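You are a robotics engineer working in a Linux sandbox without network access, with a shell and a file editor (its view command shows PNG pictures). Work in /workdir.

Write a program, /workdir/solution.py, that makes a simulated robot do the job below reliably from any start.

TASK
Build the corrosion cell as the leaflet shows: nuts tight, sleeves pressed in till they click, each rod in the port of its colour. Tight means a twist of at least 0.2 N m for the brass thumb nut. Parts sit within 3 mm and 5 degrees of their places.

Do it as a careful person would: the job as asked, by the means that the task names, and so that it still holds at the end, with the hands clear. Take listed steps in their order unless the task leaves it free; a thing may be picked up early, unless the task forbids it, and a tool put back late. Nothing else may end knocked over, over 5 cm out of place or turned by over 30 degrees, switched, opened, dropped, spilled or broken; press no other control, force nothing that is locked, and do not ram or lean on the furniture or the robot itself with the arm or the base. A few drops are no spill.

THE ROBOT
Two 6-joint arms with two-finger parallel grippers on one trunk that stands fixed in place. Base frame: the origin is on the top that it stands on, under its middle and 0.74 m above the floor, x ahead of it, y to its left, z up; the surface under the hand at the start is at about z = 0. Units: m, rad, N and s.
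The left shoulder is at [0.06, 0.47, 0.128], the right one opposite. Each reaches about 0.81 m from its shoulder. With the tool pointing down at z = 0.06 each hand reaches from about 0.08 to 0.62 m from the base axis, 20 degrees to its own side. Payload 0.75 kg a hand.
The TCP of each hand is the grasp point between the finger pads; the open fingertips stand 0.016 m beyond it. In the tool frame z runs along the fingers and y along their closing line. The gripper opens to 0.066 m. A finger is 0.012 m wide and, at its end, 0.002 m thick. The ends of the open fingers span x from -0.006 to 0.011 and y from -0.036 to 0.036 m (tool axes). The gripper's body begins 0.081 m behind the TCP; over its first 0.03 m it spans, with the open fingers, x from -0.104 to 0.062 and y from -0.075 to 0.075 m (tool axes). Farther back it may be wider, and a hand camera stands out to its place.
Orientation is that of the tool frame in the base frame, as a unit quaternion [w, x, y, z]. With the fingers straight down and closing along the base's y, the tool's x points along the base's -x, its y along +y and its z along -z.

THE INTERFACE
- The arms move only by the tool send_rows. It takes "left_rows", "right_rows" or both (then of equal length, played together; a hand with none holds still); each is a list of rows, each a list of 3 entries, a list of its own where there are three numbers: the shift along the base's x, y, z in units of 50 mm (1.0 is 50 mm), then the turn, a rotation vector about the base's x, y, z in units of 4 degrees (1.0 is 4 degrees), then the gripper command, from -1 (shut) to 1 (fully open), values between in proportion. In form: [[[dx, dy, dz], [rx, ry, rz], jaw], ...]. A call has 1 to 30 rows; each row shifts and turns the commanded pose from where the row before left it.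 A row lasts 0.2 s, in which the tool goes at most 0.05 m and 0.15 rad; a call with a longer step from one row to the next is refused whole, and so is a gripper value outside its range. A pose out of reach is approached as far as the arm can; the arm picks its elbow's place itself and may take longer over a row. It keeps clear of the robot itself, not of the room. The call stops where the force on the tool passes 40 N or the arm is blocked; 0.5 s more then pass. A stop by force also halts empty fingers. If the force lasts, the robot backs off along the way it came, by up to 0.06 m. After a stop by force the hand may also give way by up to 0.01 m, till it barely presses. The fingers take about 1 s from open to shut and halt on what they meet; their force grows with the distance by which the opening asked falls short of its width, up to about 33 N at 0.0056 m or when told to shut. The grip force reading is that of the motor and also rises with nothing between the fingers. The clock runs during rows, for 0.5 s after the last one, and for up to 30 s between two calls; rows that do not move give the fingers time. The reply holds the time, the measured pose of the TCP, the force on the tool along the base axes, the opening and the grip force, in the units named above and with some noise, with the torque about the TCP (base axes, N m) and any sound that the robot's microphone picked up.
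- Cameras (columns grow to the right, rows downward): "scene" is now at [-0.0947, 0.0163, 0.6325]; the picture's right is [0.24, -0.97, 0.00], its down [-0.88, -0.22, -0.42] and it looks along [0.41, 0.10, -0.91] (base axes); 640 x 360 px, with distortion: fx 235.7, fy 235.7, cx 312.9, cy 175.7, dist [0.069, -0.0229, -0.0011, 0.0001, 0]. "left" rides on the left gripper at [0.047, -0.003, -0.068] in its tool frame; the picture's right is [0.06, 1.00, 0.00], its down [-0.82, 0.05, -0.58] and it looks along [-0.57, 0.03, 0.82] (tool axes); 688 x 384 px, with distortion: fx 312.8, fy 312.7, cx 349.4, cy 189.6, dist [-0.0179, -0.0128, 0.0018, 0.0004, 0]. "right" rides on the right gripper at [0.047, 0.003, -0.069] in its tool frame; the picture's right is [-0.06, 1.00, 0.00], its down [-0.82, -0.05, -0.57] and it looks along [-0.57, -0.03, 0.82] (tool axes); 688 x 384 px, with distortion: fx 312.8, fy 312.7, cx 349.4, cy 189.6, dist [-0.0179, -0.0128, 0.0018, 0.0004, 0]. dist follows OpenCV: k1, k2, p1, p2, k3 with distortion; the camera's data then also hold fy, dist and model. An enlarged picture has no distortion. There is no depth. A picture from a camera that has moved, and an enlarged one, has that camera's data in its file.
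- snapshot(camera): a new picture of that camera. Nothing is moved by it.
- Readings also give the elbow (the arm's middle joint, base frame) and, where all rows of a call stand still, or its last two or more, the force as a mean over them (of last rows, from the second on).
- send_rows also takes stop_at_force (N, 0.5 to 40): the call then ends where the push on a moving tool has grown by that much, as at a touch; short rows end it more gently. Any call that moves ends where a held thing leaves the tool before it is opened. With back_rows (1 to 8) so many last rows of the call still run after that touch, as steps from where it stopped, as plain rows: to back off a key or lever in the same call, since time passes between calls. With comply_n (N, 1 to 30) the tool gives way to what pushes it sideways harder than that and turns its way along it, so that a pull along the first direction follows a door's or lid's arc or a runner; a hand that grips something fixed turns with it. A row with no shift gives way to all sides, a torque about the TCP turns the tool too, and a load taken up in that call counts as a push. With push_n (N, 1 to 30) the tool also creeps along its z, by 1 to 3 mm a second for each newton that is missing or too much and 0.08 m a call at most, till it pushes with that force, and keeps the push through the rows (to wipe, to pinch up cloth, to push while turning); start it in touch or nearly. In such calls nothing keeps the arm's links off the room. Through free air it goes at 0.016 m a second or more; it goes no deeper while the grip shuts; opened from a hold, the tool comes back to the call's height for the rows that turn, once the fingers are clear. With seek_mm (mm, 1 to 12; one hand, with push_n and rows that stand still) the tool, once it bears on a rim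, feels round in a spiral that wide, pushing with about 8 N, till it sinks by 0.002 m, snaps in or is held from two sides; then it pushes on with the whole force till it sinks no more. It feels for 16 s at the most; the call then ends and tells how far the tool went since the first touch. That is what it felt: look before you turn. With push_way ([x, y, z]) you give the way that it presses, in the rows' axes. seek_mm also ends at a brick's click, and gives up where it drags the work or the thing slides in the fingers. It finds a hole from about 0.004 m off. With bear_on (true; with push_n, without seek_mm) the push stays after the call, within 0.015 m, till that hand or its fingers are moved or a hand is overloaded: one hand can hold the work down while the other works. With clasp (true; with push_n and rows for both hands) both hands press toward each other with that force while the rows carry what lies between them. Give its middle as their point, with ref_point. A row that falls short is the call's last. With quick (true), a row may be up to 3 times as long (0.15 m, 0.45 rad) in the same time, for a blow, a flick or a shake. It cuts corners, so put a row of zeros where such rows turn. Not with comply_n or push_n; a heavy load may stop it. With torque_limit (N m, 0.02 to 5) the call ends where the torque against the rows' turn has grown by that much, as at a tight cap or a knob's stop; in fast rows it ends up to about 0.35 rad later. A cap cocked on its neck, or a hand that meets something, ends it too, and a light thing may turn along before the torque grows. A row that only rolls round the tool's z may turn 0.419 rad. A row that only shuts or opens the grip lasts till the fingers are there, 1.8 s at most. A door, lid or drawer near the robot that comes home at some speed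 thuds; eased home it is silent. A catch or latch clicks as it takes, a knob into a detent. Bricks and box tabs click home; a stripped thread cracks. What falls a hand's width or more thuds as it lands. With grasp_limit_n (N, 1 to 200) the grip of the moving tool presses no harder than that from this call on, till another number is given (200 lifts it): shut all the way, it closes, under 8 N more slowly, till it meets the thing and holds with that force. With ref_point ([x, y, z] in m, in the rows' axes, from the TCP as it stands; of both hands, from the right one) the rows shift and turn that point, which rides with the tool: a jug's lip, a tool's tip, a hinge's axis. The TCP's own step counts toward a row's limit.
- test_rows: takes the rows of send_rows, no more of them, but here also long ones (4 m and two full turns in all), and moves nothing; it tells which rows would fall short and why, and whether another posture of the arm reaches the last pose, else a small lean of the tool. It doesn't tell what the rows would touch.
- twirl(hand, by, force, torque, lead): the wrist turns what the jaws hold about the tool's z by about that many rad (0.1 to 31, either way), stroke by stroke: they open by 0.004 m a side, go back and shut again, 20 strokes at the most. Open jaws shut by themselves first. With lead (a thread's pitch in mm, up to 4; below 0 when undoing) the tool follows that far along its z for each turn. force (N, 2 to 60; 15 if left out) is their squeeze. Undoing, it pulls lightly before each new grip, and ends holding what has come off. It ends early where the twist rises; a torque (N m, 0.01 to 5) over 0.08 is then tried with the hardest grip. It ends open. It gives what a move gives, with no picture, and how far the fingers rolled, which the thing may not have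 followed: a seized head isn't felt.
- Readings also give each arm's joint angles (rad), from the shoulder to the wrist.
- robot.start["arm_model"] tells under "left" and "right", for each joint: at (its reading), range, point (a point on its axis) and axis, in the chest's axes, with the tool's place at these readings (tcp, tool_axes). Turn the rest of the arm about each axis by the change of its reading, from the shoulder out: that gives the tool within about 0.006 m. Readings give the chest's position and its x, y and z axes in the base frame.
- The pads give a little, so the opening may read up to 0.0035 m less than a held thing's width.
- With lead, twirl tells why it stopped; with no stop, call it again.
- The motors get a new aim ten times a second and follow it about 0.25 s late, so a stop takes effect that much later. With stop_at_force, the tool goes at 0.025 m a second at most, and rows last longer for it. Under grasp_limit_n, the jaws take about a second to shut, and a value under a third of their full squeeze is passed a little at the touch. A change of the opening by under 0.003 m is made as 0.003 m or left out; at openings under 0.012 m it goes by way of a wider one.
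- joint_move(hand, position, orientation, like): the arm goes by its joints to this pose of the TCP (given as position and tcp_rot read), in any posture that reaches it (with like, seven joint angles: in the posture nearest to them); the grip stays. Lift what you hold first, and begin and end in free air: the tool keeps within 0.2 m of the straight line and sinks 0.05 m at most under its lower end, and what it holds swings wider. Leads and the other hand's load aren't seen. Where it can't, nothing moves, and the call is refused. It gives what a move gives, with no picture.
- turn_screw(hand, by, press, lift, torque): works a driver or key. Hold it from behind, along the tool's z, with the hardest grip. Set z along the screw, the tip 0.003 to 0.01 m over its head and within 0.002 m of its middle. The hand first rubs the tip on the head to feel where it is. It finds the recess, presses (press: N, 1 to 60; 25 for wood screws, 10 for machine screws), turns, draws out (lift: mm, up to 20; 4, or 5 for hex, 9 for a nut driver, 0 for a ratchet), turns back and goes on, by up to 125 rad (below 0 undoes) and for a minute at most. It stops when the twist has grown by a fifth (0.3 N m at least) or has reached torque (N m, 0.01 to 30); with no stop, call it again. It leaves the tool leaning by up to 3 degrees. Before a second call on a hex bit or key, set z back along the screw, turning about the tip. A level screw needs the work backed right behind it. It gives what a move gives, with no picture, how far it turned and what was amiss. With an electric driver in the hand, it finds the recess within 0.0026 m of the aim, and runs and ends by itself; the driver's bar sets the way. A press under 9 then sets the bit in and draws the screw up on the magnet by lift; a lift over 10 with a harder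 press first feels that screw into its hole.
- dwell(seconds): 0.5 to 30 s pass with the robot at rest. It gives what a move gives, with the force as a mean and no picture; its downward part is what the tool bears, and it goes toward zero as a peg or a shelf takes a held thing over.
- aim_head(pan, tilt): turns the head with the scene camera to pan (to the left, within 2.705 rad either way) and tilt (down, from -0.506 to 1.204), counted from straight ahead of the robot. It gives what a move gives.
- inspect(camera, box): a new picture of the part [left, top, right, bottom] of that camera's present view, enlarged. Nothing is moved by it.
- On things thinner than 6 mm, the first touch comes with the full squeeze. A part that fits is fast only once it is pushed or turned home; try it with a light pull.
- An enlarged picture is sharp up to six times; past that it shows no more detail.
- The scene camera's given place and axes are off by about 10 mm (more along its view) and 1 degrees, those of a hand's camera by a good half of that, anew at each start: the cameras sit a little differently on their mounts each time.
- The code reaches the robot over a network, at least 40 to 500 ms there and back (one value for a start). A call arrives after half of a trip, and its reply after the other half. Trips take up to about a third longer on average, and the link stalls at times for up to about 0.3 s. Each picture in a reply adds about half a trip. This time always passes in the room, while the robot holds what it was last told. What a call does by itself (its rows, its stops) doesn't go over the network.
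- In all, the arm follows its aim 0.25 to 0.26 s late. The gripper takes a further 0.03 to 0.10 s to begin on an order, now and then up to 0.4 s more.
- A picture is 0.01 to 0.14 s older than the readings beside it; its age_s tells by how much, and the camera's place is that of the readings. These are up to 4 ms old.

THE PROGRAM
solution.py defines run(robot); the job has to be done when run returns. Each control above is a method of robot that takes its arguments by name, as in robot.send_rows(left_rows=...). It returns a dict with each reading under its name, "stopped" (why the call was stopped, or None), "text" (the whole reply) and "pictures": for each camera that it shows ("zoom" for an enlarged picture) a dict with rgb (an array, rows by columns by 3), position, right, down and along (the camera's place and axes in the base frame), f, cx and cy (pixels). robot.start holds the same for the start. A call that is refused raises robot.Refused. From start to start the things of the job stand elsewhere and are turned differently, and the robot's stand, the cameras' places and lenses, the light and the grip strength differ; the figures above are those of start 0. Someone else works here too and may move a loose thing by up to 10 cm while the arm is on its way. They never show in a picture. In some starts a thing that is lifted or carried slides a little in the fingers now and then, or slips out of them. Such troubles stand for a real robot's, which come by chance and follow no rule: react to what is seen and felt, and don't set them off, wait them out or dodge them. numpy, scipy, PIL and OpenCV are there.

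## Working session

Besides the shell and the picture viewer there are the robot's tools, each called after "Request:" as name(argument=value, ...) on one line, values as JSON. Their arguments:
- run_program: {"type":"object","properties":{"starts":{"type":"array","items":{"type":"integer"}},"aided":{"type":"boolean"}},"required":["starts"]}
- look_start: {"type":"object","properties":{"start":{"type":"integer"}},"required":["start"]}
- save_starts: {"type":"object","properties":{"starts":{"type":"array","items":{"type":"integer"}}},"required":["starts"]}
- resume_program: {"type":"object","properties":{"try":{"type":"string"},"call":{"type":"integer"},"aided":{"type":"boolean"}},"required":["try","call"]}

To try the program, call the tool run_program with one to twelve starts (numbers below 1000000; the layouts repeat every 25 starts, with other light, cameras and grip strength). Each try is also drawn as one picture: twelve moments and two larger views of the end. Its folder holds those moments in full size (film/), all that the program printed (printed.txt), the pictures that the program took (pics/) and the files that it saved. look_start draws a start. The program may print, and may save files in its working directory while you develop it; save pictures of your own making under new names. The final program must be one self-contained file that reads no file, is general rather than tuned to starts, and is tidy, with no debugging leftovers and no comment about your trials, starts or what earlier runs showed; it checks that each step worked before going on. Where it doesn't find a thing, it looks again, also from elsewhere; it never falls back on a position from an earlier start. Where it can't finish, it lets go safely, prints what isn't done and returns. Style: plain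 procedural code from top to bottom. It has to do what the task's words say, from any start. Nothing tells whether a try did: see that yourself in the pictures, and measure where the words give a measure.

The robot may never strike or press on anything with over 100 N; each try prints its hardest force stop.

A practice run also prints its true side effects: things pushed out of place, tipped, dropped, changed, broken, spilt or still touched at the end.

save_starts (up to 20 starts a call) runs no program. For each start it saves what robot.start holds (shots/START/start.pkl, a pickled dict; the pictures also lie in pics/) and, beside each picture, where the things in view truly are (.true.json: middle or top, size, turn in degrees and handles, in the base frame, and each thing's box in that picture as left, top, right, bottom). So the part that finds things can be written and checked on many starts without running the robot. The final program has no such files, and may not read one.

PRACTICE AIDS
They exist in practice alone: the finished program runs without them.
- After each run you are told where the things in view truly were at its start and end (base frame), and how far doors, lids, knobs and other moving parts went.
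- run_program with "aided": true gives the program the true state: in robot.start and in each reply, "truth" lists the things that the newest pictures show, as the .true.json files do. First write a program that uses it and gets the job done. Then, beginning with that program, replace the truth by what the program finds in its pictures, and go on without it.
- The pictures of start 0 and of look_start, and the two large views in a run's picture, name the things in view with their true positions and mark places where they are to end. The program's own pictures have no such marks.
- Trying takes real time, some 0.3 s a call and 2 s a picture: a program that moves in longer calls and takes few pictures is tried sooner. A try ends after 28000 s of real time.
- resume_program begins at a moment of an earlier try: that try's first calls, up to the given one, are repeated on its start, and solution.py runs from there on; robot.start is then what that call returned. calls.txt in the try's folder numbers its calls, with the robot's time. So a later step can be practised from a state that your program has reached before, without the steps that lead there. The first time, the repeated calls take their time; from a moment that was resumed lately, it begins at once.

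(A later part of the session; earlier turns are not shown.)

Request:
run_program(starts=[89], aided=true)

```text
start 89: the program ran to its end; ended at 38 s after 512 calls; force stops 0; side effects: none; picture: runs/053_start89/film.png
truly, at the start (base frame, m): cell stand middle [0.386, -0.057, 0.06], turned -3.0 degrees; glass jar middle [0.304, 0.111, 0.041], turned -88.0 degrees; orange rim gasket middle [0.203, -0.014, 0.006], turned 89.0 degrees; white cell lid middle [0.199, 0.282, 0.014], turned -65.0 degrees; green specimen rod middle [0.428, -0.34, 0.077], turned -91.0 degrees; purple gas tube middle [0.427, -0.432, 0.068], turned -91.0 degrees; red graphite rod middle [0.429, -0.202, 0.068], turned -91.0 degrees; red graphite rod middle [0.427, -0.386, 0.068], turned -91.0 degrees; blue reference electrode middle [0.428, -0.294, 0.068], turned -91.0 degrees; yellow temperature probe middle [0.429, -0.248, 0.068], turned -91.0 degrees; brass thumb nut middle [0.545, -0.396, 0.008], turned -123.0 degrees; brass thumb nut middle [0.321, -0.262, 0.008], turned 116.0 degrees; brass thumb nut middle [0.33, -0.469, 0.008], turned 35.0 degrees; black port sleeve middle [0.137, -0.37, 0.012], turned -110.0 degrees; black port sleeve middle [0.55, -0.311, 0.012], turned 63.0 degrees; black port sleeve middle [0.432, -0.517, 0.012], turned 101.0 degrees
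truly, at the end (base frame, m): cell stand middle [0.386, -0.057, 0.06], turned -3.0 degrees; glass jar middle [0.304, 0.111, 0.041], turned -88.0 degrees; orange rim gasket middle [0.203, -0.014, 0.006], turned 89.0 degrees; white cell lid middle [0.199, 0.282, 0.014], turned -65.0 degrees; green specimen rod middle [0.428, -0.34, 0.077], turned -91.0 degrees; purple gas tube middle [0.427, -0.432, 0.068], turned -91.0 degrees; red graphite rod middle [0.429, -0.202, 0.068], turned -91.0 degrees; red graphite rod middle [0.427, -0.386, 0.068], turned -91.0 degrees; blue reference electrode middle [0.428, -0.294, 0.068], turned -91.0 degrees; yellow temperature probe middle [0.429, -0.248, 0.068], turned -91.0 degrees; brass thumb nut middle [0.545, -0.396, 0.008], turned -123.0 degrees; brass thumb nut middle [0.321, -0.262, 0.008], turned 116.0 degrees; brass thumb nut middle [0.33, -0.469, 0.008], turned 35.0 degrees; black port sleeve middle [0.137, -0.37, 0.012], turned -110.0 degrees; black port sleeve middle [0.55, -0.311, 0.012], turned 63.0 degrees; black port sleeve middle [0.432, -0.517, 0.012], turned 101.0 degrees
calls 8 clock 12 real 106
```

```bash
cd /workdir && cat build.sh && ls my | head -120 && cat my/t70.py && cat my/y9.py && cat my/y8.py && ls runs | tail -20
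```

```text
#!/bin/bash
# build.sh dev [extra main]  -> development build;  build.sh final -> final program
cd /workdir
join() { for f in src/[a-z]_*.py; do sed -e :a -e '/^\n*$/{$d;N;ba' -e '}' "$f"; echo; echo; done | sed -e :a -e '/^\n*$/{$d;N;ba' -e '}'; }
if [ "$1" = final ]; then join | grep -vE '^\s*note\(' > solution.py; else shift; (join; echo; cat my/z_hooks.py "$@") > solution.py; fi
python3 -m py_compile solution.py && echo built $(wc -l < solution.py)
__pycache__
a.png
anyway.pkl
b.png
backup
dev.py
devlib.py
e1.py
e10.py
e11.py
e12.py
e13.py
e14.py
e15.py
e16.py
e17.py
e18.py
e19.py
e2.py
e20.py
e21.py
e22.py
e23.py
e24.py
e25.py
e3.py
e4.py
e5.py
e6.py
e7.py
e8.py
e9.py
ed.py
fing.pkl
fing0.py
fing1.py
kin.py
leaflets.pkl
lg.sh
lidba.py
lidposes.pkl
lies.pkl
light.npy
m0.png
m0.txt
m1.txt
m12.png
m18.png
m6.png
meas1.py
meas2.py
meas3.py
mock.py
mont.py
o1.png
o1.txt
o2.png
o2.txt
rodcol.pkl
selftab.pkl
show.py
sv.py
t1.py
t10.py
t11.py
t12.py
t13.py
t14.py
t15.py
t16.py
t17.py
t18.py
t19.py
t2.py
t20.py
t21.py
t22.py
t23.py
t24.py
t25.py
t26.py
t27.py
t28.py
t29.py
t3.py
t30.py
t31.py
t32.py
t33.py
t4.py
t40.py
t41.py
t42.py
t43.py
t44.py
t45.py
t46.py
t47.py
t48.py
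t49.py
t5.py
t50.py
t51.py
t52.py
t53.py
t54.py
t55.py
t56.py
t57.py
t58.py
t59.py
t6.py
t60.py
t61.py
t62.py
t63.py
t64.py
t65.py
t66.py
t67.out
exec(open('/workdir/my/dev.py').read())
import re
D=pickle.load(open('runs/050_start1/selfmap.pkl','rb')); rs=np.arange(0.28,0.065,-0.008)
tab={}
for side,b,z,pitch,rel,t in D:
    m=re.search(r'\(row (\d+): (.*?); short by ([\d.]+) m',t)
    if not m: r,why=0.066,'-'
    else:
        k=int(m[1])-3; why='B' if "robot's body" in m[2] else 'j'+m[2][6] if 'joint' in m[2] else '?'
        r=rs[k]+float(m[3]) if k>0 else np.nan
    # model
    mr=0.066
    for x in np.arange(0.28,0.066,-0.001):
        T=pose((*(SHOULDER[side][:2]+polar(x,b*DEG)),z),tool_axes((b+rel)*DEG+0.01,pitch*DEG))
        if joints_for(dict(side=side,base=np.eye(4),offsets=np.zeros(6),shy=0.0),T) is None: mr=x; break
    tab.setdefault((side,b,z,pitch),[]).append((rel,r,why,mr))
pickle.dump(tab,open('my/selftab.pkl','wb'))
print('rel',list(range(0,180,15)))
for k,v in tab.items():
    if k[1] in(50,): print(k[2:],' '.join('%3.0f%s/%3.0f'%(r*1e3,w[-1],mr*1e3) for rel,r,w,mr in v if rel>=0))
print(set(re.sub(r'[\d.]+','',re.search(r'\(row (\d+): (.*?);',t)[2]) for *_,t in D if '(row' in t))
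def _run(robot):
    job=new_job(robot); clear_the_view(job); out=[]
    for arm in job['arms']:
        side=arm['side']; sg=1 if side=='right' else -1
        for b in ((-30,0,25,50,75,100) if side=='right' else ()):
         for z in (0.015,0.022,0.029,0.036,0.045,0.06,0.08):
          for pitch in (-45,-30,-15,0):
            for rel in (-15,0,15):
                at=lambda r,z:pose((*(SHOULDER[side][:2]+polar(r,b*DEG)),z),tool_axes((b+rel)*DEG+0.01,pitch*DEG))
                here=arm['command']; up=at(0.28,0.1)
                mid=pose(up[:3,3],tool_axes((b+rel/2)*DEG,0))
                rs=np.arange(0.28,0.065,-0.008)
                P=[here,mid,up]+[at(r,z) for r in rs]
                rows=[[((B[:3,3]-A[:3,3])/0.05).tolist(),(rot_log(B[:3,:3]@A[:3,:3].T)/(4*DEG)).tolist(),0.06] for A,B in zip(P,P[1:])]
                try: t=robot.rb.test_rows(**{side+'_rows':rows})['text']
                except robot.Refused as e: t='REFUSED %s'%e
                out.append((side,b,z,pitch,rel,t))
    _pk.dump(out,open('selfmap.pkl','wb'))

def run(robot):
    robot=Wrap(robot); late=robot.start['clock']>500
    job=load_state('/workdir/runs/049_start89/states/510.pkl' if late else '/workdir/runs/049_start90/states/74.pkl',robot)
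    try:
        if late: install_all(job, "sleeve", [(x, y, LID_SEAT + z - SPIGOT) for _, (x, y, z) in PORTS[::-1]])
        else:
            install_all(job, "jar", [(0, 0, JAR_SEAT)])
            install_all(job, "gasket", [(*the(job['things'], "jar")["seat"][:2, 3] / MM, GASKET_SEAT)])
    except Trouble as t: print(t)
046_start79
046_start80
047_start69
048_start69
049_start81
049_start82
049_start83
049_start84
049_start85
049_start86
049_start87
049_start88
049_start89
049_start90
049_start91
049_start92
050_start1
051_start90
052_start89
053_start89
```

```bash
cd /workdir && cat src/a_geometry.py
```

```text
"""Builds the corrosion cell: jar, gasket, lid, thumb nuts, port sleeves and rods.

The scene camera finds the parts roughly. Each hand camera is calibrated against
its own fingers and a large part, and then measures every part and every seat by
fitting a model of its edges. Poses are 4 x 4 matrices in the base frame.
"""
import functools
import math
import re

import cv2
import numpy as np
from scipy.optimize import linear_sum_assignment
from scipy.spatial.transform import Rotation

MM = 0.001
DEG = math.pi / 180
UP = np.array([0.0, 0.0, 1.0])
HEADINGS = np.arange(36) * 10 * DEG


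# ---------------------------------------------------------------- poses

def rot_y(a):
    c, s = math.cos(a), math.sin(a)
    return np.array([[c, 0, s], [0, 1, 0], [-s, 0, c]])


def rot_z(a):
    c, s = math.cos(a), math.sin(a)
    return np.array([[c, -s, 0], [s, c, 0], [0, 0, 1]])


def rot_exp(w):
    return cv2.Rodrigues(np.array(w, float))[0]


def rot_log(R):
    return Rotation.from_matrix(R).as_rotvec()


def pose(p=(0, 0, 0), R=None):
    T = np.eye(4)
    T[:3, 3] = p
    if R is not None:
        T[:3, :3] = R
    return T


def inverse(T):
    return pose(-T[:3, :3].T @ T[:3, 3], T[:3, :3].T)


def apply(T, points):
    return np.asarray(points) @ T[:3, :3].T + T[:3, 3]


def shifted(T, d):
    return pose(T[:3, 3] + d, T[:3, :3])


def raised(T, height):
    return shifted(T, height * UP)


def nudged(T, x):
    """T shifted by x[:3] and turned by x[3:] in its own axes."""
    return T @ pose(x[:3], rot_exp(x[3:6]))


def difference(A, B):
    """The nudge that takes pose A to pose B."""
    D = inverse(A) @ B
    return np.r_[D[:3, 3], rot_log(D[:3, :3])]


def upright(x, y, z=0.0, yaw=0.0):
    return pose((x, y, z), rot_z(yaw))


def yaw_of(T):
    return math.atan2(T[1, 0] - T[0, 1], T[0, 0] + T[1, 1])


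def tilt_of(T):
    return math.acos(min(1.0, max(-1.0, T[2, 2])))


def fallen(T):
    return tilt_of(T) > 7 * DEG


def wrap(a):
    return (a + math.pi) % (2 * math.pi) - math.pi


def polar(radius, angle):
    return radius * math.cos(angle), radius * math.sin(angle)


def length(v):
    return float(np.linalg.norm(v))


def apart(A, B):
    """Level distance between two poses."""
    return length(A[:2, 3] - B[:2, 3])


# ---------------------------------------------------------------- the arms

SHOULDER = {"left": np.array([0.06, 0.47, 0.128]), "right": np.array([0.06, -0.47, 0.128])}
UPPER_ARM = np.array([0.05955, 0.0, 0.3])
FOREARM = 0.3
HAND = 0.1997
JOINT_LOW = np.array([-3.0, -1.78, 0.23, -2.0, 0.25, -3.0])
JOINT_HIGH = np.array([3.0, 1.19, 2.75, 2.0, 2.17, 3.0])
RAIL = [(x, y, -0.078) for x in (-0.029, 0.029) for y in (-0.075, 0.0, 0.075)]
FINGER_BACKS = [(0, -0.023, 0), (0, 0.023, 0)]
# The robot keeps these points of the gripper, at these heights, so far from the axis of the arm's base.
KEEP_OUT = [(RAIL, (0, 0.178), (0.116, 0.116)), (FINGER_BACKS, (0.015, 0.05, 0.105), (0.118, 0.133, 0.133))]
CAMERA_MOUNT = {
    side: pose((0.047, -0.0027 * s, -0.0688), rot_z(-3.44 * DEG * s) @ rot_y(-0.6125) @ rot_z(math.pi / 2))
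    for side, s in (("left", 1), ("right", -1))}


def forward(side, q):
    R = rot_z(q[0]) @ rot_y(q[1])
    p = SHOULDER[side] + R @ UPPER_ARM
    R = R @ rot_y(q[2])
    p = p + R[:, 2] * FOREARM
    R = R @ rot_z(q[3]) @ rot_y(q[4]) @ rot_z(q[5])
    return pose(p + R[:, 2] * HAND, R)


def backward(side, T):
    """Joint angles for a tool pose, elbow up; None beyond the arm's length."""
    w = T[:3, 3] - T[:3, 2] * HAND - SHOULDER[side]
    upper, crook = length(UPPER_ARM), math.atan2(UPPER_ARM[0], UPPER_ARM[2])
    c = (w @ w - upper ** 2 - FOREARM ** 2) / (2 * upper * FOREARM)
    if abs(c) > 1:
        return None
    bend = math.acos(c)
    waist = math.atan2(w[1], w[0])
    lean = math.atan2(math.hypot(w[0], w[1]), w[2]) - math.atan2(FOREARM * math.sin(bend), upper + FOREARM * c)
    M = (rot_z(waist) @ rot_y(lean + bend)).T @ T[:3, :3]
    return np.array([waist, lean - crook, bend + crook, math.atan2(M[1, 2], M[0, 2]),
                     math.acos(min(1.0, max(-1.0, M[2, 2]))), math.atan2(M[2, 1], -M[2, 0])])


def room_at_base(side, q):
    """How much nearer the robot lets the gripper's rail and fingers come to the arm's own base."""
    T, rooms = forward(side, q), []
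    for points, heights, radii in KEEP_OUT:
        x, y, z = (apply(T, points) - SHOULDER[side] * (1, 1, 0)).T
        rooms.append((np.hypot(x, y) - np.interp(z, heights, radii, right=-1)).min())
    return min(rooms)


def tool_axes(heading, pitch=0.0):
    """Fingers down, the camera looking toward heading; with pitch the fingertips lead that way."""
    return rot_z(heading) @ rot_y(math.pi - pitch)


def bearing(side, p):
    return math.atan2(p[1] - SHOULDER[side][1], p[0] - SHOULDER[side][0])
```

```bash
cd /workdir && cat src/d_motion.py
```

```text
# ---------------------------------------------------------------- moving

ENCODER_STEP = 2 * math.pi / 4096
DITHER = (1.6, -1.4, 1.2, -1.0, 0.8, -0.5, 0.0)
SHOULDER_JOINT = np.eye(6)[1]
STIFFNESS = np.array([43, 240, 210, 10, 30, 9])     # of the joints, in N m/rad
SMALL_PARTS = 0.018         # a route keeps above this height, for parts that have not been seen


class Trouble(Exception):
    """A step did not work out as planned."""


def new_arm(robot, side, things, sounds):
    arm = {"robot": robot, "side": side, "things": things, "sounds": sounds, "parked": False,
           "opening": FULL_OPENING, "load": None, "hold": None, "grip": None, "slim": 0.0, "shy": 0.0,
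           "base": np.eye(4), "offsets": np.zeros(6), "bias": np.zeros(6), "drift": np.zeros(3),
           "mount": CAMERA_MOUNT[side], "fingers": CAMERA_MOUNT[side], "sightings": [],
           "tint": tint_of(robot.start["pictures"][side])}
    take_reply(arm, robot.start)
    lose_command(arm)
    return arm


def listen(arm, reply):
    for line in reply["text"].splitlines():
        if "heard" in line:
            arm["sounds"] += re.findall(r"snap|click|pop", line)
    return reply


def clicks(arm):
    """How many push fits have been heard to click home and not to pop out again."""
    return len(arm["sounds"]) - 2 * arm["sounds"].count("pop")


def take_reply(arm, reply):
    side = arm["side"]
    q = np.array(reply[side + "_joint angles"])[[0, 1, 3, 4, 5, 6]]
    arm["q"] = np.round(q / ENCODER_STEP) * ENCODER_STEP * ((-1, 1, 1, -1, 1, -1) if side == "left" else 1)
    arm["width"] = reply[side + "_gripper_width"]
    arm["force"] = np.array(reply[side + "_ft_force"])
    arm["reply"] = reply
    return listen(arm, reply)


def hand_at(arm, q=None):
    """Where the hand truly is at these joint readings (the latest, if none are given)."""
    return arm["base"] @ forward(arm["side"], (arm["q"] if q is None else q) + arm["offsets"])


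def camera_at(arm, q=None):
    return hand_at(arm, q) @ arm["mount"]


def reach_of(arm, T):
    return length((T[:3, 3] - SHOULDER[arm["side"]])[:2])


def joints_for(arm, T):
    """The joint readings that put the hand at T; None if the arm cannot take them."""
    q = backward(arm["side"], inverse(arm["base"]) @ T)
    if q is None or (q < JOINT_LOW).any() or (q > JOINT_HIGH).any():
        return None
    q = q - arm["offsets"]
    return None if reach_of(arm, T) < 0.27 and room_at_base(arm["side"], q) < arm["shy"] else q


def need_joints(arm, T):
    q = joints_for(arm, T)
    if q is None:
        raise Trouble("a pose is out of the %s arm's reach" % arm["side"])
    return q


def strain(q):
    """How awkward a posture is: nearly stretched, twisted or close to a joint's end."""
    return (6 * max(0, 0.8 - q[2]) ** 2 + 25 * max(0, 0.56 - q[2]) + 0.3 * q[3] ** 2 + 0.02 * q[5] ** 2
            + 8 * max(0, abs(q[5]) - 2.8) + 8 * max(0, q[4] - 2.05) + 3 * max(0, 0.6 - q[4])
            + 6 * max(0, q[2] - 2.65) + 4 * max(0, -1.3 - q[1]))


def leverage(q):
    """The lever, in m, with which the arm's weight bears on its shoulder."""
    return (rot_y(q[1]) @ UPPER_ARM)[0] + 0.62 * FOREARM * math.sin(q[1] + q[2])


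def friction(q):
    """How far each joint trails its command, in rad."""
    return np.array([2.5, 3.3 + 35 * abs(leverage(q)), 8, 3.3, 4.5, 2]) * 0.001


def command_for(arm, q):
    """The pose to command so that the sagging joints come to rest at q."""
    return forward(arm["side"], q - arm["bias"] - np.array([0, 68 * leverage(q) - 2, 6, 0, 2.5, 0]) * 0.001)


def lose_command(arm):
    """After a stop the arm holds about the pose that it stood in, but its command is not known exactly."""
    arm["aim"], arm["command"], arm["sure"] = arm["q"].copy(), command_for(arm, arm["q"]), False


def regain_command(arm):
    """Sets the commanded pose outright, in free air."""
    side, arm["bias"] = arm["side"], np.zeros(6)
    T = command_for(arm, arm["aim"])
    x, y, z, w = Rotation.from_matrix(T[:3, :3]).as_quat().tolist()
    try:
        reply = arm["robot"].joint_move(hand=side, position=T[:3, 3].tolist(), orientation=[w, x, y, z],
                                        like=list(arm["reply"][side + "_joint angles"]))
        arm["sure"] = not take_reply(arm, reply)["stopped"]
    except arm["robot"].Refused:
        pass
    arm["command"] = T


def rows_between(poses, opening):
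    """Rows that lead through these poses."""
    rows, jaw = [], float(np.clip(2 * opening / FULL_OPENING - 1, -1, 1))
    for A, B in zip(poses, poses[1:]):
        shift, turn = B[:3, 3] - A[:3, 3], rot_log(B[:3, :3] @ A[:3, :3].T)
        rolls = length(shift) < 1e-9 and length(np.cross(turn, A[:3, 2])) < 1e-9
        n = max(1, math.ceil(max(length(shift) / 0.048, length(turn) / (0.41 if rolls else 0.145))))
        rows += [[np.round(shift / n / 0.05, 7).tolist(), np.round(turn / n / (4 * DEG), 7).tolist(), jaw]] * n
    return rows


def play(arm, path, **options):
    """Runs the joints through a path, a row for each step. Returns why it stopped, or None."""
    commands = [arm["command"]] + [command_for(arm, q) for q in path]
    rows, arm["parked"] = rows_between(commands, arm["opening"]), False
    for i in range(0, len(rows), 30):
        reply = take_reply(arm, arm["robot"].send_rows(**{arm["side"] + "_rows": rows[i:i + 30]}, **options))
        if reply["stopped"] or "push_n" in options or "out of reach" in reply["text"]:
            lose_command(arm)
            return reply["stopped"]
    arm["aim"], arm["command"] = np.array(path[-1]), commands[-1]
    return None


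def play_freely(arm, path):
    stopped = play(arm, path)
    if stopped:
        raise Trouble("the %s arm was stopped on its way: %s" % (arm["side"], stopped))


def set_opening(arm, opening, **options):
    arm["opening"] = opening
    return play(arm, [arm["aim"]], **options)


def shut(arm, force=200):
    set_opening(arm, 0.0, grasp_limit_n=force)


def roll(arm, to, step=0.4, **options):
    """Turns the last joint alone."""
    start = arm["aim"][5]
    angles = np.linspace(start, to, 1 + math.ceil(abs(to - start) / step + 1e-6))
    return play(arm, [np.r_[arm["aim"][:5], a] for a in angles], **options)


def learn_sag(arm, gain):
    """Takes over a share of the gap between the joints' readings and what the command should give."""
    gap = gain * (arm["q"] - arm["aim"])
    arm["aim"], arm["bias"] = arm["aim"] + gap, arm["bias"] + gap


def against_friction(start, path):
    """The path with each joint led by its friction while it moves, and centred again at the end."""
    steps = np.diff(np.vstack([start] + list(path)), axis=0)
    lead = friction(path[-1]) * np.tanh(steps * len(path) / 0.002)
    return list(np.array(path) + lead) + [path[-1] + lead[-1], path[-1]]


def straight_path(arm, A, B, step):
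    shift, turn = B[:3, 3] - A[:3, 3], rot_log(B[:3, :3] @ A[:3, :3].T)
    n = max(1, math.ceil(max(length(shift) / step, length(turn) / (step * 5))))
    return [need_joints(arm, pose(A[:3, 3] + shift * t, rot_exp(turn * t) @ A[:3, :3]))
            for t in np.arange(1, n + 1) / n]


def glide(arm, T, step=0.012):
    """Moves the hand straight to T."""
    play_freely(arm, against_friction(arm["aim"], straight_path(arm, hand_at(arm, arm["aim"]), T, step)))


def lift(arm, height):
    """Raises the hand from where it stands: straight while the arm reaches, and the rest at the shoulder."""
    T = hand_at(arm)
    straight = next(h for h in np.linspace(height, 0, 9) if h == 0 or joints_for(arm, raised(T, h)) is not None)
    if straight > 0:
        glide(arm, raised(T, straight), 0.01)
    if straight < height:
        play_freely(arm, [arm["aim"] - SHOULDER_JOINT * (height - straight) * t for t in (0.7, 1.4, 2.1)])


def settle(arm, T, level=1.0 * MM, height=1.5 * MM, tries=4):
    """Corrects the hand till it reads as being at T."""
    for attempt in range(tries):
        error = hand_at(arm)[:3, 3] - T[:3, 3]
        if length(error[:2]) < level and abs(error[2]) < height:
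            return
        learn_sag(arm, 0.9 if attempt == 0 else 0.6)
        glide(arm, T)


def balls_of(arm):
    balls = hand_points(arm, max(arm["opening"], arm["width"]))
    return balls if arm["load"] is None else np.vstack([balls, load_points(arm["load"]["kind"], arm["grip"])])


def ways_up(arm, q, gap):
    """Ever longer chains of postures that rise from q: straight where that is clear, else aslant or at the shoulder."""
    chains = [[q]]
    for height in (0.04, 0.04, 0.05, 0.06, 0.07):
        last = chains[-1][-1]
        sideways = [(0, 0)] + [polar(0.4 * height, a) for a in np.arange(6) * math.pi / 3]
        ups = [joints_for(arm, shifted(hand_at(arm, last), (x, y, height))) for x, y in sideways]
        ups = [up for up in ups if up is not None and up[2] > 0.55 and abs(up - last).max() < 0.8]
        ups.append(last + (0, -0.12, 0, 0, min(0.1, max(0, 2.12 - last[4])), 0))
        rooms = [min(0.025, gap(up), 0.006 + gap((last + up) / 2), 0.009 + gap((3 * last + up) / 4)) for up in ups]
        chains.append(chains[-1] + [next(up for up, room in zip(ups, rooms) if room > max(rooms) - 0.003)])
    return chains


def route(arm, goal):
    """Joint waypoints to the goal that keep clear of everything, by way of raised poses where needed."""
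    side, start, balls = arm["side"], arm["aim"], balls_of(arm)
    tubes, boxes = obstacles(arm["things"], [arm["load"]])
    around = np.vstack([tubes, (0, 0, -1, SMALL_PARTS, 9, -1)]), boxes
    gap = lambda q: clearance(side, q, hand_at(arm, q), balls, around)
    ends = [(hand_at(arm, q)[:3, 3], min(gap(q), 0.015) - 0.002) for q in (start, goal)]

    @functools.cache
    def is_clear(a, b, margin):
        a, b = np.array(a), np.array(b)
        n = 2 + int(length((b - a) * (0.6, 0.6, 0.45, 0.2, 0.22, 0.11)) / 0.012)
        for t in sorted(np.arange(1, n + 1) / n, key=lambda t: (t * 7.3) % 1):
            q = a + (b - a) * t
            p = hand_at(arm, q)[:3, 3]
            if gap(q) < min([margin] + [g + 0.15 * max(0, length(p - e) - 0.02) for e, g in ends]):
                return False
        return True

    ups, downs = ways_up(arm, start, gap), ways_up(arm, goal, gap)
    for across, rising in ((0.022, 0.022), (0.022, 0.008), (0.022, 0.0), (0.01, 0.0), (0.003, -0.003)):
        for i, j in sorted(np.ndindex(6, 6), key=lambda ij: (sum(ij), abs(ij[0] - ij[1]))):
            way = ups[i] + downs[j][::-1]
            legs = [(tuple(a), tuple(b)) for a, b in zip(way, way[1:])]
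            if is_clear(*legs.pop(i), across) and all(is_clear(*leg, rising) for leg in legs):
                note('route',across,rising,(i,j,[round(gap(q)*1e3) for q in way])) if rising<0.02 else 0
                return way
    raise Trouble("the %s arm finds no clear way" % side)


def travel_joints(arm, goal):
    """Goes to a posture by a clear route, easing in and out."""
    way = np.array(route(arm, goal))
    marks = [0.0]
    for a, b in zip(way, way[1:]):
        A, B = forward(arm["side"], a), forward(arm["side"], b)
        marks.append(marks[-1] + max(1e-6, length(B[:3, 3] - A[:3, 3]) / 0.04, abs(b - a).max() / 0.14))
    n = math.ceil(marks[-1] * (1.0 if arm["load"] is None else 1.3)) + 3
    pace = np.minimum(1.0, np.minimum(np.arange(1, n + 1), np.arange(n, 0, -1)) / 3)
    at = np.cumsum(pace) / pace.sum() * marks[-1]
    path = np.stack([np.interp(at, marks, way[:, j]) for j in range(6)], 1)
    shake = [goal + (friction(goal) + 0.0015) * a for a in DITHER[2:]]
    if arm["sure"]:
        play_freely(arm, list(path[:-1]) + shake)
    else:
        play_freely(arm, path)
        regain_command(arm)
        play_freely(arm, shake)
    learn_sag(arm, 0.8)


def travel(arm, T):
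    park(arm["other"])
    travel_joints(arm, need_joints(arm, T))


def park(arm):
    """Lifts the arm out of the other's way and of the scene camera's view."""
    if not arm["parked"]:
        travel_joints(arm, np.array([0.55 if arm["side"] == "left" else -0.55, -0.35, 1.5, 0.0, 1.75, 0.0]))
        arm["parked"] = True
```

```bash
cd /workdir && cat src/g_handle.py
```

```text
# ---------------------------------------------------------------- measuring a part

def shows_colour(view, rod, T):
    """Whether the cap of a rod at T has the colour that it should have."""
    z = HANDLING[rod["kind"]]["height"]
    pixels = project(view, apply(T, lattice(-0.003, 0.003, -0.003, 0.003, z - 0.014, z + 0.002, 0.003)))
    hue, saturation, _ = cv2.cvtColor(sample(view["rgb"], pixels[None]), cv2.COLOR_RGB2HSV)[0].T
    right = (abs((hue - COLOURS[rod["colour"]][0] + 180) % 360 - 180) < 24) & (saturation > 0.18)
    return right.sum() >= 0.3 * in_sight(view, pixels).sum()


def measure(arm, part, radius):
    """Finds a part within a radius of where it is thought to be. Returns its pose, or None."""
    kind, guess = part["kind"], part["pose"]
    view = look(arm, extent(kind, guess, radius))
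    if arm["load"] is not None:
        arm["load"]["pose"] = hand_at(arm) @ arm["grip"]
    lean = 0.05 if fallen(guess) else 0.02 if "rod" in kind else 0.01 if kind == "lid" else UPRIGHT
    slot = [([(0, 0, 0, RACK_DEPTH, 0.02)], guess)] if "rod" in kind and not fallen(guess) else []
    others = screens(arm["things"], part) + slot
    doubt = [0.003, 0.003, 0.0015, lean, lean, 0.05 if kind in KEYED else 0]
    T, share, _ = search_model(view, MODELS[kind], guess, radius, doubt, others)[0]
    if share < 0.75 and kind in KEYED:
        turned = [guess @ upright(0, 0, 0, turn * DEG) for turn in (-12, -6, 6, 12)]
        T, share, _ = search_model(view, MODELS[kind], guess, radius, doubt, others, turned, 8)[0]
    note('measure',part['name'],dbg(view,kind,(kind,T),others=others,T=T,guess=part['pose']),fmt(T),'%.2f'%share,'was',fmt(part['pose']),tru(kind,T))
    note('  above grain %.2f'%share_above_grain(view, MODELS[kind], T, others)) if kind=='jar' else 0
    is_there = share_above_grain(view, MODELS[kind], T, others) > 0.3 if kind == "jar" else share > 0.42
    if not is_there or "rod" in kind and not shows_colour(view, part, T):
        return None
    return T if "rod" in kind or fallen(guess) else upright(*T[:3, 3], yaw_of(T))


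def is_taken(things, part, T):
    """Whether another small part is known to be where this one would be at T."""
    return any(length(head_of(t["kind"], t["pose"]) - head_of(part["kind"], T)) < 0.012 for t in things
               if t is not part and t["kind"] in SMALL and t["pose"] is not None)


def see_lie(arm, part, place):
    """Looks how a small part stands or lies near a place. Returns the evidence for it and its pose, or 0 and None."""
    kind, things, span = part["kind"], arm["things"], 0.07 if "rod" in part["kind"] else 0.025
    view = look(arm, place + lattice(-span, span, -span, span, 0, 0.025, 1))
    others = screens([thing for thing in things if thing is not part], {"pose": pose(place)})
    weight, T, share = fit_any_way(view, kind, place, 0.014, others)
    note('lie',part['name'],dbg(view,'lie_'+kind,(kind,T),others=others,T=T,p=place),place*1e3,fmt(T),'tilt %.0f evidence %.0f share %.2f'%(tilt_of(T)/DEG,weight,share),tru(kind,T))
    if "rod" in kind:
        weight *= 2 if shows_colour(view, part, T) else 0
    if is_taken(things, part, T) or share < 0.45 or weight < LEAST_EVIDENCE:
        return 0.0, None
    return weight, T if fallen(T) else upright(*T[:3, 3])


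def check_lie(arm, part):
    """Makes sure that a small part has not fallen, or lies just as it seemed to."""
    kind, seemed = part["kind"], part["pose"]
    _, T = see_lie(arm, part, np.r_[head_of(kind, seemed)[:2], lowest(kind, seemed)])
    if T is not None and (fallen(T) or fallen(seemed)):
        part["pose"] = T
        if T[:3, 2] @ seemed[:3, 2] < math.cos(15 * DEG):
            raise Trouble("the %s does not lie as it seemed to" % part["name"])


def locate(arm, part, radius):
    """Measures a part anew; one that is not there counts as lost."""
    set_pose(arm["things"], part, measure(arm, part, radius))
    if part["pose"] is None:
        raise Trouble("the %s is not where it was" % part["name"])


def see_load(arm):
    """Measures how the held part sits in the fingers. Returns how far it has slid since it was last seen."""
    kind, hold = arm["load"]["kind"], arm["hold"]
    view = look(arm, extent(kind, hand_at(arm) @ arm["grip"], 0.008))
    hand, model = hand_at(arm), MODELS[kind]
    pinch = hand @ pose((0, 0, 0.008))
    part = inverse(pinch) @ hand @ arm["grip"]

    def edges_of(T, view):
        points, tangents, _ = outline(model, T @ part, view)
        return apply(part, points), tangents @ part[:3, :3].T

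    def fit(slide, swing, lean, droop=0.0):
        doubt = [0.002, 0.001, 0.002, 0.4 * lean + 0.2 * abs(droop), lean, 0.03 if model["radius"] > 0.02 else 0]
        guess = pinch @ pose((0, 0, slide), rot_exp((-droop * np.sign(hold["aside"]), swing, 0)))
        T, share, _ = fit_edges([view], edges_of, guess, doubt, 0.003, model["faint"])
        return share - 0.3 * abs(swing) - 3 * max(0, slide - 0.003), T

    fits = [fit(*start) for start in [(0, 0, 0.006), (0.003, 0, 0.006), (0, 0, 0.05), (0.003, 0, 0.05),
                                      (0, 0.04, 0.05), (0, -0.04, 0.05)]]
    if max(share for share, _ in fits) < 0.55:
        fits += [fit(0.001, 0.12 * k, 0.08) for k in (-3, -2, -1, 1, 2, 3)]
        fits += [fit(slide, 0, 0.03, droop) for slide in np.arange(0.006, overlap(hold), 0.0035)[:5]
                 for droop in ((0, 0.08, 0.16, 0.24) if hold["aside"] else (0,))]
    share, T = max(fits, key=lambda entry: entry[0])
    note('load',kind,dbg(view,'load_'+kind,(kind,T@part),T=T@part,hand=hand,grip=arm['grip'],width=arm['width'],hold=hold),'%.2f'%share,difference(pinch,T)*[1e3,1e3,1e3,57.3,57.3,57.3],fmt(T@part),tru(kind,T@part))
    if share < (0.3 if kind in SURE else 0.4):
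        return 0.0
    arm["grip"] = inverse(hand) @ T @ part
    return length(difference(pinch, T)[:3])


# ---------------------------------------------------------------- choosing grips

HOVER = 0.045       # how far from a part the hand stops to look at it
LOOSE = 0.007       # how far the fingers open to let go
PAD_MIDDLE = 0.002  # along the tool's x


def grasp_pose(T, hold, heading, pitch):
    """The pose of a hand that has this hold on a part at T."""
    R, axis = tool_axes(heading, pitch), T[:3, 2]
    if fallen(T):
        R = rot_exp(np.cross(axis, R[:, 1]) * (axis @ R[:, 1]) * (-1 if hold["lengthwise"] else 1)) @ R
    pinch = apply(T, (0, 0, hold["height"])) + hold["aside"] * R[:, 1]
    hand = pose(pinch - R @ (PAD_MIDDLE, 0, TIP[2] - hold["depth"]), R)
    tips = apply(hand, FINGER_EDGES[1])[:, 2].min()
    return raised(hand, max(0.0, lowest(hold["kind"], T) + 2 * MM - tips)) if hold["kind"] in SMALL else hand


def backed_off(T, distance):
    return shifted(T, -distance * T[:3, 2])


def pose_cost(arm, poses, opening, around, least=1.5 * MM):
    """How awkward or tight it is to move the hand between these poses; infinite if it cannot be done."""
    postures = [joints_for(arm, T) for T in poses]
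    if any(q is None for q in postures) or np.ptp(postures, axis=0).max() > 1.2:
        return math.inf
    balls = hand_points(arm, opening)
    gap = min(clearance(arm["side"], q, T, balls, around) for q, T in zip(postures, poses))
    return math.inf if gap < least else max(map(strain, postures)) + 0.01 / min(gap - least + 0.0025, 0.03)


def pick_cost(arm, hold, T, around):
    return pose_cost(arm, [T, backed_off(T, HOVER), raised(T, hold["lift"])], hold["opening"], around)


def place_cost(arm, hold, T, around, least=-0.5 * MM):
    askew = abs(T[2, 1])
    if T[2, 2] > -0.35 or askew > 0.2:
        return math.inf
    return 5 * askew + pose_cost(arm, [T, raised(T, hold["rise"])], hold["width"] + LOOSE, around, least)


def repeat_cost(arm, part, heading):
    """What it costs to try a grip again that is like earlier ones on the same part."""
    return 0.7 * sum(side == arm["side"] and abs(wrap(h - heading)) < 0.5 for side, h in part["tried"])


def plan_grasp(arms, part, seat):
    """The best arm, and hold, heading and pitch, to take a part such that it can then be put on its seat."""
    kind, turn = part["kind"], yaw_of(seat) - yaw_of(part["pose"])
    around, liked = obstacles(arms[0]["things"], [part]), 15 * DEG if "rod" in kind else 0.0
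    best = (math.inf, None, None)
    for pitch in sorted(np.arange(-4, 10) * 5 * DEG, key=lambda pitch: abs(pitch - liked - 0.01)):
        extra = 3 * abs(pitch - liked) + 12 * max(0, pitch - 20 * DEG)
        for arm in arms if extra + 0.6 < best[0] else ():
            for hold in usual_holds(kind):
                places = [place_cost(arm, hold, grasp_pose(seat, hold, h + turn, pitch), around) for h in HEADINGS]
                for heading, place in zip(HEADINGS, places if kind in KEYED else [min(places)] * len(places)):
                    if extra + place < best[0]:
                        T = grasp_pose(part["pose"], hold, heading, pitch)
                        cost = extra + place + pick_cost(arm, hold, T, around) + repeat_cost(arm, part, heading)
                        best = (cost, arm, (hold, heading, pitch)) if cost < best[0] else best
    return best


def aslant_cost(arm, hold, T, around, least=0.0):
    return hold["cost"] + pose_cost(arm, [T, backed_off(T, HOVER)], hold["opening"], around, least)


def plan_righting(arms, part, targets, holds):
    """The best arm, and hold, heading and pitch, to take a part however it lies, and the target to bring it to."""
    T, around = part["pose"], obstacles(arms[0]["things"], [part])
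    along = abs(np.array([tool_axes(heading)[:, 1] for heading in HEADINGS]) @ T[:3, 2])
    hows = [(hold, heading, pitch) for hold in holds for pitch in np.arange(-11, 12) * 5 * DEG
            for heading in HEADINGS[along > 0.98 if hold["lengthwise"] else along < 0.09]]
    picks = [(aslant_cost(arm, how[0], grasp_pose(T, *how), around) + repeat_cost(arm, part, how[1]), arm, how)
             for arm in arms for how in hows]
    best, considered = (math.inf, None, None, None), set()
    for cost, arm, how in sorted(picks, key=lambda entry: entry[0]):
        grip = inverse(grasp_pose(T, *how)) @ T
        manner = (arm["side"], how[0]["height"], round(math.atan2(grip[0, 2], grip[2, 2]) / (5 * DEG)))
        for target in targets if cost + 0.3 < best[0] and manner not in considered else ():
            total = cost + min(place_cost(arm, how[0], target @ upright(0, 0, 0, turn) @ inverse(grip), around)
                               for turn in HEADINGS)
            best = (total, arm, how, target) if total < best[0] else best
        considered.add(manner)
    return best


def turned_to_suit(arm, seat):
    """The seat, turned about its axis as suits the arm best unless the held part is keyed."""
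    part, around = arm["load"], obstacles(arm["things"], [arm["load"]])
    turns = [upright(0, 0, 0, turn) for turn in np.arange(1 if part["kind"] in KEYED else 72) * 5 * DEG]
    for least in (-0.5 * MM, -4 * MM):
        costs = [place_cost(arm, arm["hold"], seat @ turn @ inverse(arm["grip"]), around, least) for turn in turns]
        if min(costs) < math.inf:
            return turns[int(np.argmin(costs))]
    raise Trouble("the %s cannot be put in its place as it is held" % part["name"])


# ---------------------------------------------------------------- taking hold

def close_in(arm, T):
    """Brings the hand from its hover onto a pose."""
    glide(arm, backed_off(T, 0.025))
    glide(arm, T, 0.008)
    settle(arm, T, 1.2 * MM, 1.2 * MM)
    note('closed in',fmt(inverse(T)@hand_at(arm)))
    if length((hand_at(arm) - T)[:3, 3]) > 0.004:
        if "robot's body" in arm["reply"]["text"]:
            arm["shy"] += 3 * MM
        raise Trouble("the %s hand does not get to its place" % arm["side"])


def grips(arm):
    return -0.0045 < arm["width"] - arm["hold"]["width"] < 0.003 and arm["width"] > 0.0018


def pick(arm, part, how, aslant=False):
    """Takes a part and lifts it, straight up or back along the fingers."""
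    hold, heading, _ = how
    arm["hold"], arm["opening"] = hold, hold["opening"]
    part["tried"].append((arm["side"], heading))
    travel(arm, backed_off(grasp_pose(part["pose"], *how), HOVER))
    if part["kind"] in ("nut", "sleeve") or fallen(part["pose"]):
        check_lie(arm, part)
    locate(arm, part, 0.012)
    T = grasp_pose(part["pose"], *how)
    if aslant_cost(arm, hold, T, obstacles(arm["things"], [part]), -4 * MM) == math.inf:
        raise Trouble("there is less room round the %s than there seemed to be" % part["name"])
    close_in(arm, T)
    if not fallen(part["pose"]):
        locate(arm, part, 0.003)
    shut(arm)
    note('closed',arm['width'],arm['reply'][arm['side']+'_grip_force'])
    if not grips(arm):
        raise Trouble("the %s was missed" % part["name"])
    arm["load"], arm["grip"], part["home"] = part, inverse(hand_at(arm)) @ part["pose"], part["pose"]
    if aslant:
        glide(arm, raised(backed_off(hand_at(arm), HOVER), 0.01), 0.01)
    else:
        lift(arm, hold["lift"])
    learn_sag(arm, 1.0)
    if not grips(arm):
        raise Trouble("the %s slipped out" % part["name"])
    if see_load(arm) > 0.6 * overlap(hold):
        raise Trouble("the %s has slid far in the fingers" % part["name"])


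# ---------------------------------------------------------------- putting down

def foot_at(arm, q=None):
    """The place of the held part's foot, or of the empty hand."""
    return (hand_at(arm, q) @ (np.eye(4) if arm["load"] is None else arm["grip"]))[:3, 3]


def levers(arm, q):
    """How the held part's foot, or the empty hand, moves as each joint turns."""
    return np.array([foot_at(arm, q + 0.001 * joint) - foot_at(arm, q) for joint in np.eye(6)]) / 0.001


def dipped(arm, q, depth):
    """The posture q lowered at the shoulder alone, which moves things at its own height straight down."""
    return q + SHOULDER_JOINT * depth / length((foot_at(arm, q) - SHOULDER[arm["side"]])[:2])


def dip(arm, depth, step=0.003):
    """Lowers the hand, or with a depth below zero raises it, at the shoulder alone."""
    start = arm["aim"].copy()
    start[1] = arm["q"][1]
    path = [dipped(arm, start, d) for d in np.linspace(0, depth, 1 + math.ceil(abs(depth) / step))]
    lead = np.sign(depth) * SHOULDER_JOINT * friction(start)
    play_freely(arm, [q + lead for q in path + path[-1:]] + path[-1:])


def rub_in(arm, mouth, depth):
    """Presses lightly at the shoulder while waist and wrist circle, so that a part on the rim of its seat drops in."""
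    start = arm["aim"].copy()
    start[1] = arm["q"][1]
    end, band = dipped(arm, start, depth), friction(start)
    moves, miss = levers(arm, start)[[0, 4], :2], (foot_at(arm) - mouth[:3, 3])[:2]
    end[[0, 4]] -= np.linalg.lstsq(moves.T, miss * (1 - MM / max(length(miss), MM)), rcond=0.1)[0]
    radii = np.interp(np.arange(20), (0, 7, 13, 19), (1, 2.5, 2.5, 0)) * MM
    path = [end + (math.cos(a) * (band[0] + r / length(moves[0])), band[1], 0, 0,
                   math.sin(a) * (band[4] + r / max(length(moves[1]), 0.15)), 0)
            for a, r in zip(np.arange(20) * math.pi / 3, radii)]
    play_freely(arm, path + [end + SHOULDER_JOINT * band, end])


def come_down(arm, goal):
    """Shakes the joints to the middle of their friction just above a posture, and lowers the shoulder onto it."""
    band, above = friction(goal) + 0.0015, dipped(arm, goal, -0.004)
    play_freely(arm, [above + band * (a, -abs(a) - 0.5, a, a, a, a) for a in DITHER[2:]]
                + [goal + SHOULDER_JOINT * band] * 2 + [goal])


def line_up(arm, mouth):
    """Brings the held part to rest a little above the mouth of its seat, such that the shoulder can lower it in."""
    for attempt in range(8):
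        come_down(arm, dipped(arm, need_joints(arm, mouth @ inverse(arm["grip"])), -0.005 if attempt else -0.008))
        if attempt == 0:
            see_load(arm)
        else:
            look(arm)
        height = foot_at(arm)[2] - mouth[2, 3]
        miss = (foot_at(arm, dipped(arm, arm["q"], height)) - mouth[:3, 3])[:2]
        note('line_up',miss*1e3,'%.1f'%(height*1e3),(arm['q']-arm['aim'])*1e3)
        if length(miss) < (0.45 + 0.08 * attempt) * MM and height > 0.5 * MM:
            return
        learn_sag(arm, 0.8 if attempt == 0 else 0.4)


def sink(arm, T):
    """Lowers the hand straight toward T, against whatever it meets."""
    play_freely(arm, against_friction(arm["aim"], straight_path(arm, hand_at(arm, arm["aim"]), T, 0.005)))
    note('sink',(hand_at(arm)[:3,3]-T[:3,3])*1e3,arm['force'],arm['width'])


def enter(arm, mouth, depth):
    """Brings the held part this deep, and upright, into the mouth of its seat."""
    above = lambda: foot_at(arm)[2] - mouth[2, 3]
    leans = lambda: tilt_of(inverse(mouth) @ hand_at(arm) @ arm["grip"]) > 6 * DEG
    for _ in range(3):
        if above() < 0.002:
            lift(arm, 0.008 - above())
        glide(arm, raised(mouth, 0.012) @ inverse(arm["grip"]))
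        line_up(arm, mouth)
        dip(arm, above() + depth + 0.001)
        note('dipped to %.1f of %.1f'%(above()*1e3,-depth*1e3),(foot_at(arm)-mouth[:3,3])*1e3,arm['force'])
        for push in (0.006, 0.009):
            if -0.6 * depth < above() < 2.5 * MM and not leans():
                rub_in(arm, mouth, push)
                see_load(arm)
                note('rubbed to %.1f'%(above()*1e3),(foot_at(arm)-mouth[:3,3])*1e3,arm['force'])
        if above() < -0.55 * depth and not leans():
            return
    raise Trouble("the %s does not enter its seat" % arm["load"]["name"])


def lower(arm, seat, entry, rest):
    """Lowers the held part into a seat that it enters at one height and comes to rest in at another.

    A nut or a sleeve fits its seat closely and so shows how far the arm is off, which is allowed for from then on.
    """
    height = lambda: foot_at(arm)[2] - seat[2, 3]
    seat = shifted(seat, arm["drift"])
    enter(arm, raised(seat, entry), min(entry - rest, 0.01))
    if arm["load"]["kind"] in ("nut", "sleeve") and seat[2, 3] > 0.05:
        arm["drift"] = np.clip(arm["drift"] + 0.5 * (foot_at(arm) - seat[:3, 3]) * (1, 1, 0), -1.3 * MM, 1.3 * MM)
    for attempt in range(2):
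        if attempt:
            glide(arm, raised(seat, height()) @ inverse(arm["grip"]))
            rub_in(arm, seat, 0.007)
            note('rubbed past to %.1f'%(height()*1e3))
        for beyond in (0.002, 0.006, 0.011):
            if height() > rest + 1.2 * MM:
                sink(arm, raised(seat, rest - beyond) @ inverse(arm["grip"]))
        if height() > rest + 3.5 * MM:
            see_load(arm)
        note('lowered to %.1f'%(height()*1e3),(foot_at(arm)-seat[:3,3])*1e3,'drift',arm['drift']*1e3)
        if height() < rest + 3.5 * MM:
            return
    raise Trouble("the %s sticks above its seat" % arm["load"]["name"])


def let_go(arm):
    """Eases the push without pulling at the part, opens the fingers and rises."""
    part = arm["load"]
    part["pose"] = hand_at(arm) @ arm["grip"]
    play_freely(arm, [dipped(arm, arm["q"], 0.002)] * 2)
    set_opening(arm, arm["hold"]["width"] + LOOSE)
    arm["load"] = None
    lift(arm, 0.05)


def set_down(arm, place):
    """Puts the held part on the bench, or stands a rod in its slot of the rack."""
    part = arm["load"]
    place = place if fallen(place) else upright(*place[:3, 3], yaw_of(place))
    travel(arm, raised(place, arm["hold"]["lift"]) @ inverse(arm["grip"]))
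    if "rod" in part["kind"] and not fallen(place):
        lower(arm, place, RACK_DEPTH, 0.0)
    else:
        see_load(arm)
        T = raised(place, 0.008) @ inverse(arm["grip"])
        glide(arm, T)
        settle(arm, T, 2 * MM, 3 * MM)
        dip(arm, foot_at(arm)[2] - place[2, 3] + 0.004)
        note('set down',(foot_at(arm)-place[:3,3])*1e3,arm['force'])
    let_go(arm)
    part["pose"] = place


def set_down_here(arm):
    """Lowers the held part onto whatever is under it, and lets go."""
    T = hand_at(arm, arm["aim"])
    play(arm, straight_path(arm, T, raised(T, -foot_at(arm)[2] - 0.003), 0.005), stop_at_force=6)
    let_go(arm)


def back_off(arm):
    """Frees a hand after trouble: it puts back what it still holds, and rises."""
    part = arm["load"]
    if part is not None and not grips(arm):
        part["pose"] = arm["load"] = None
    if arm["load"] is not None:
        lift(arm, arm["hold"]["rise"] if foot_at(arm)[2] < 0.13 else 0.02)
        see_load(arm)
        set_down(arm, part["home"])
    elif not arm["parked"]:
        set_opening(arm, min(FULL_OPENING, max(arm["opening"], arm["width"] + LOOSE)))
        lift(arm, 0.05)
```

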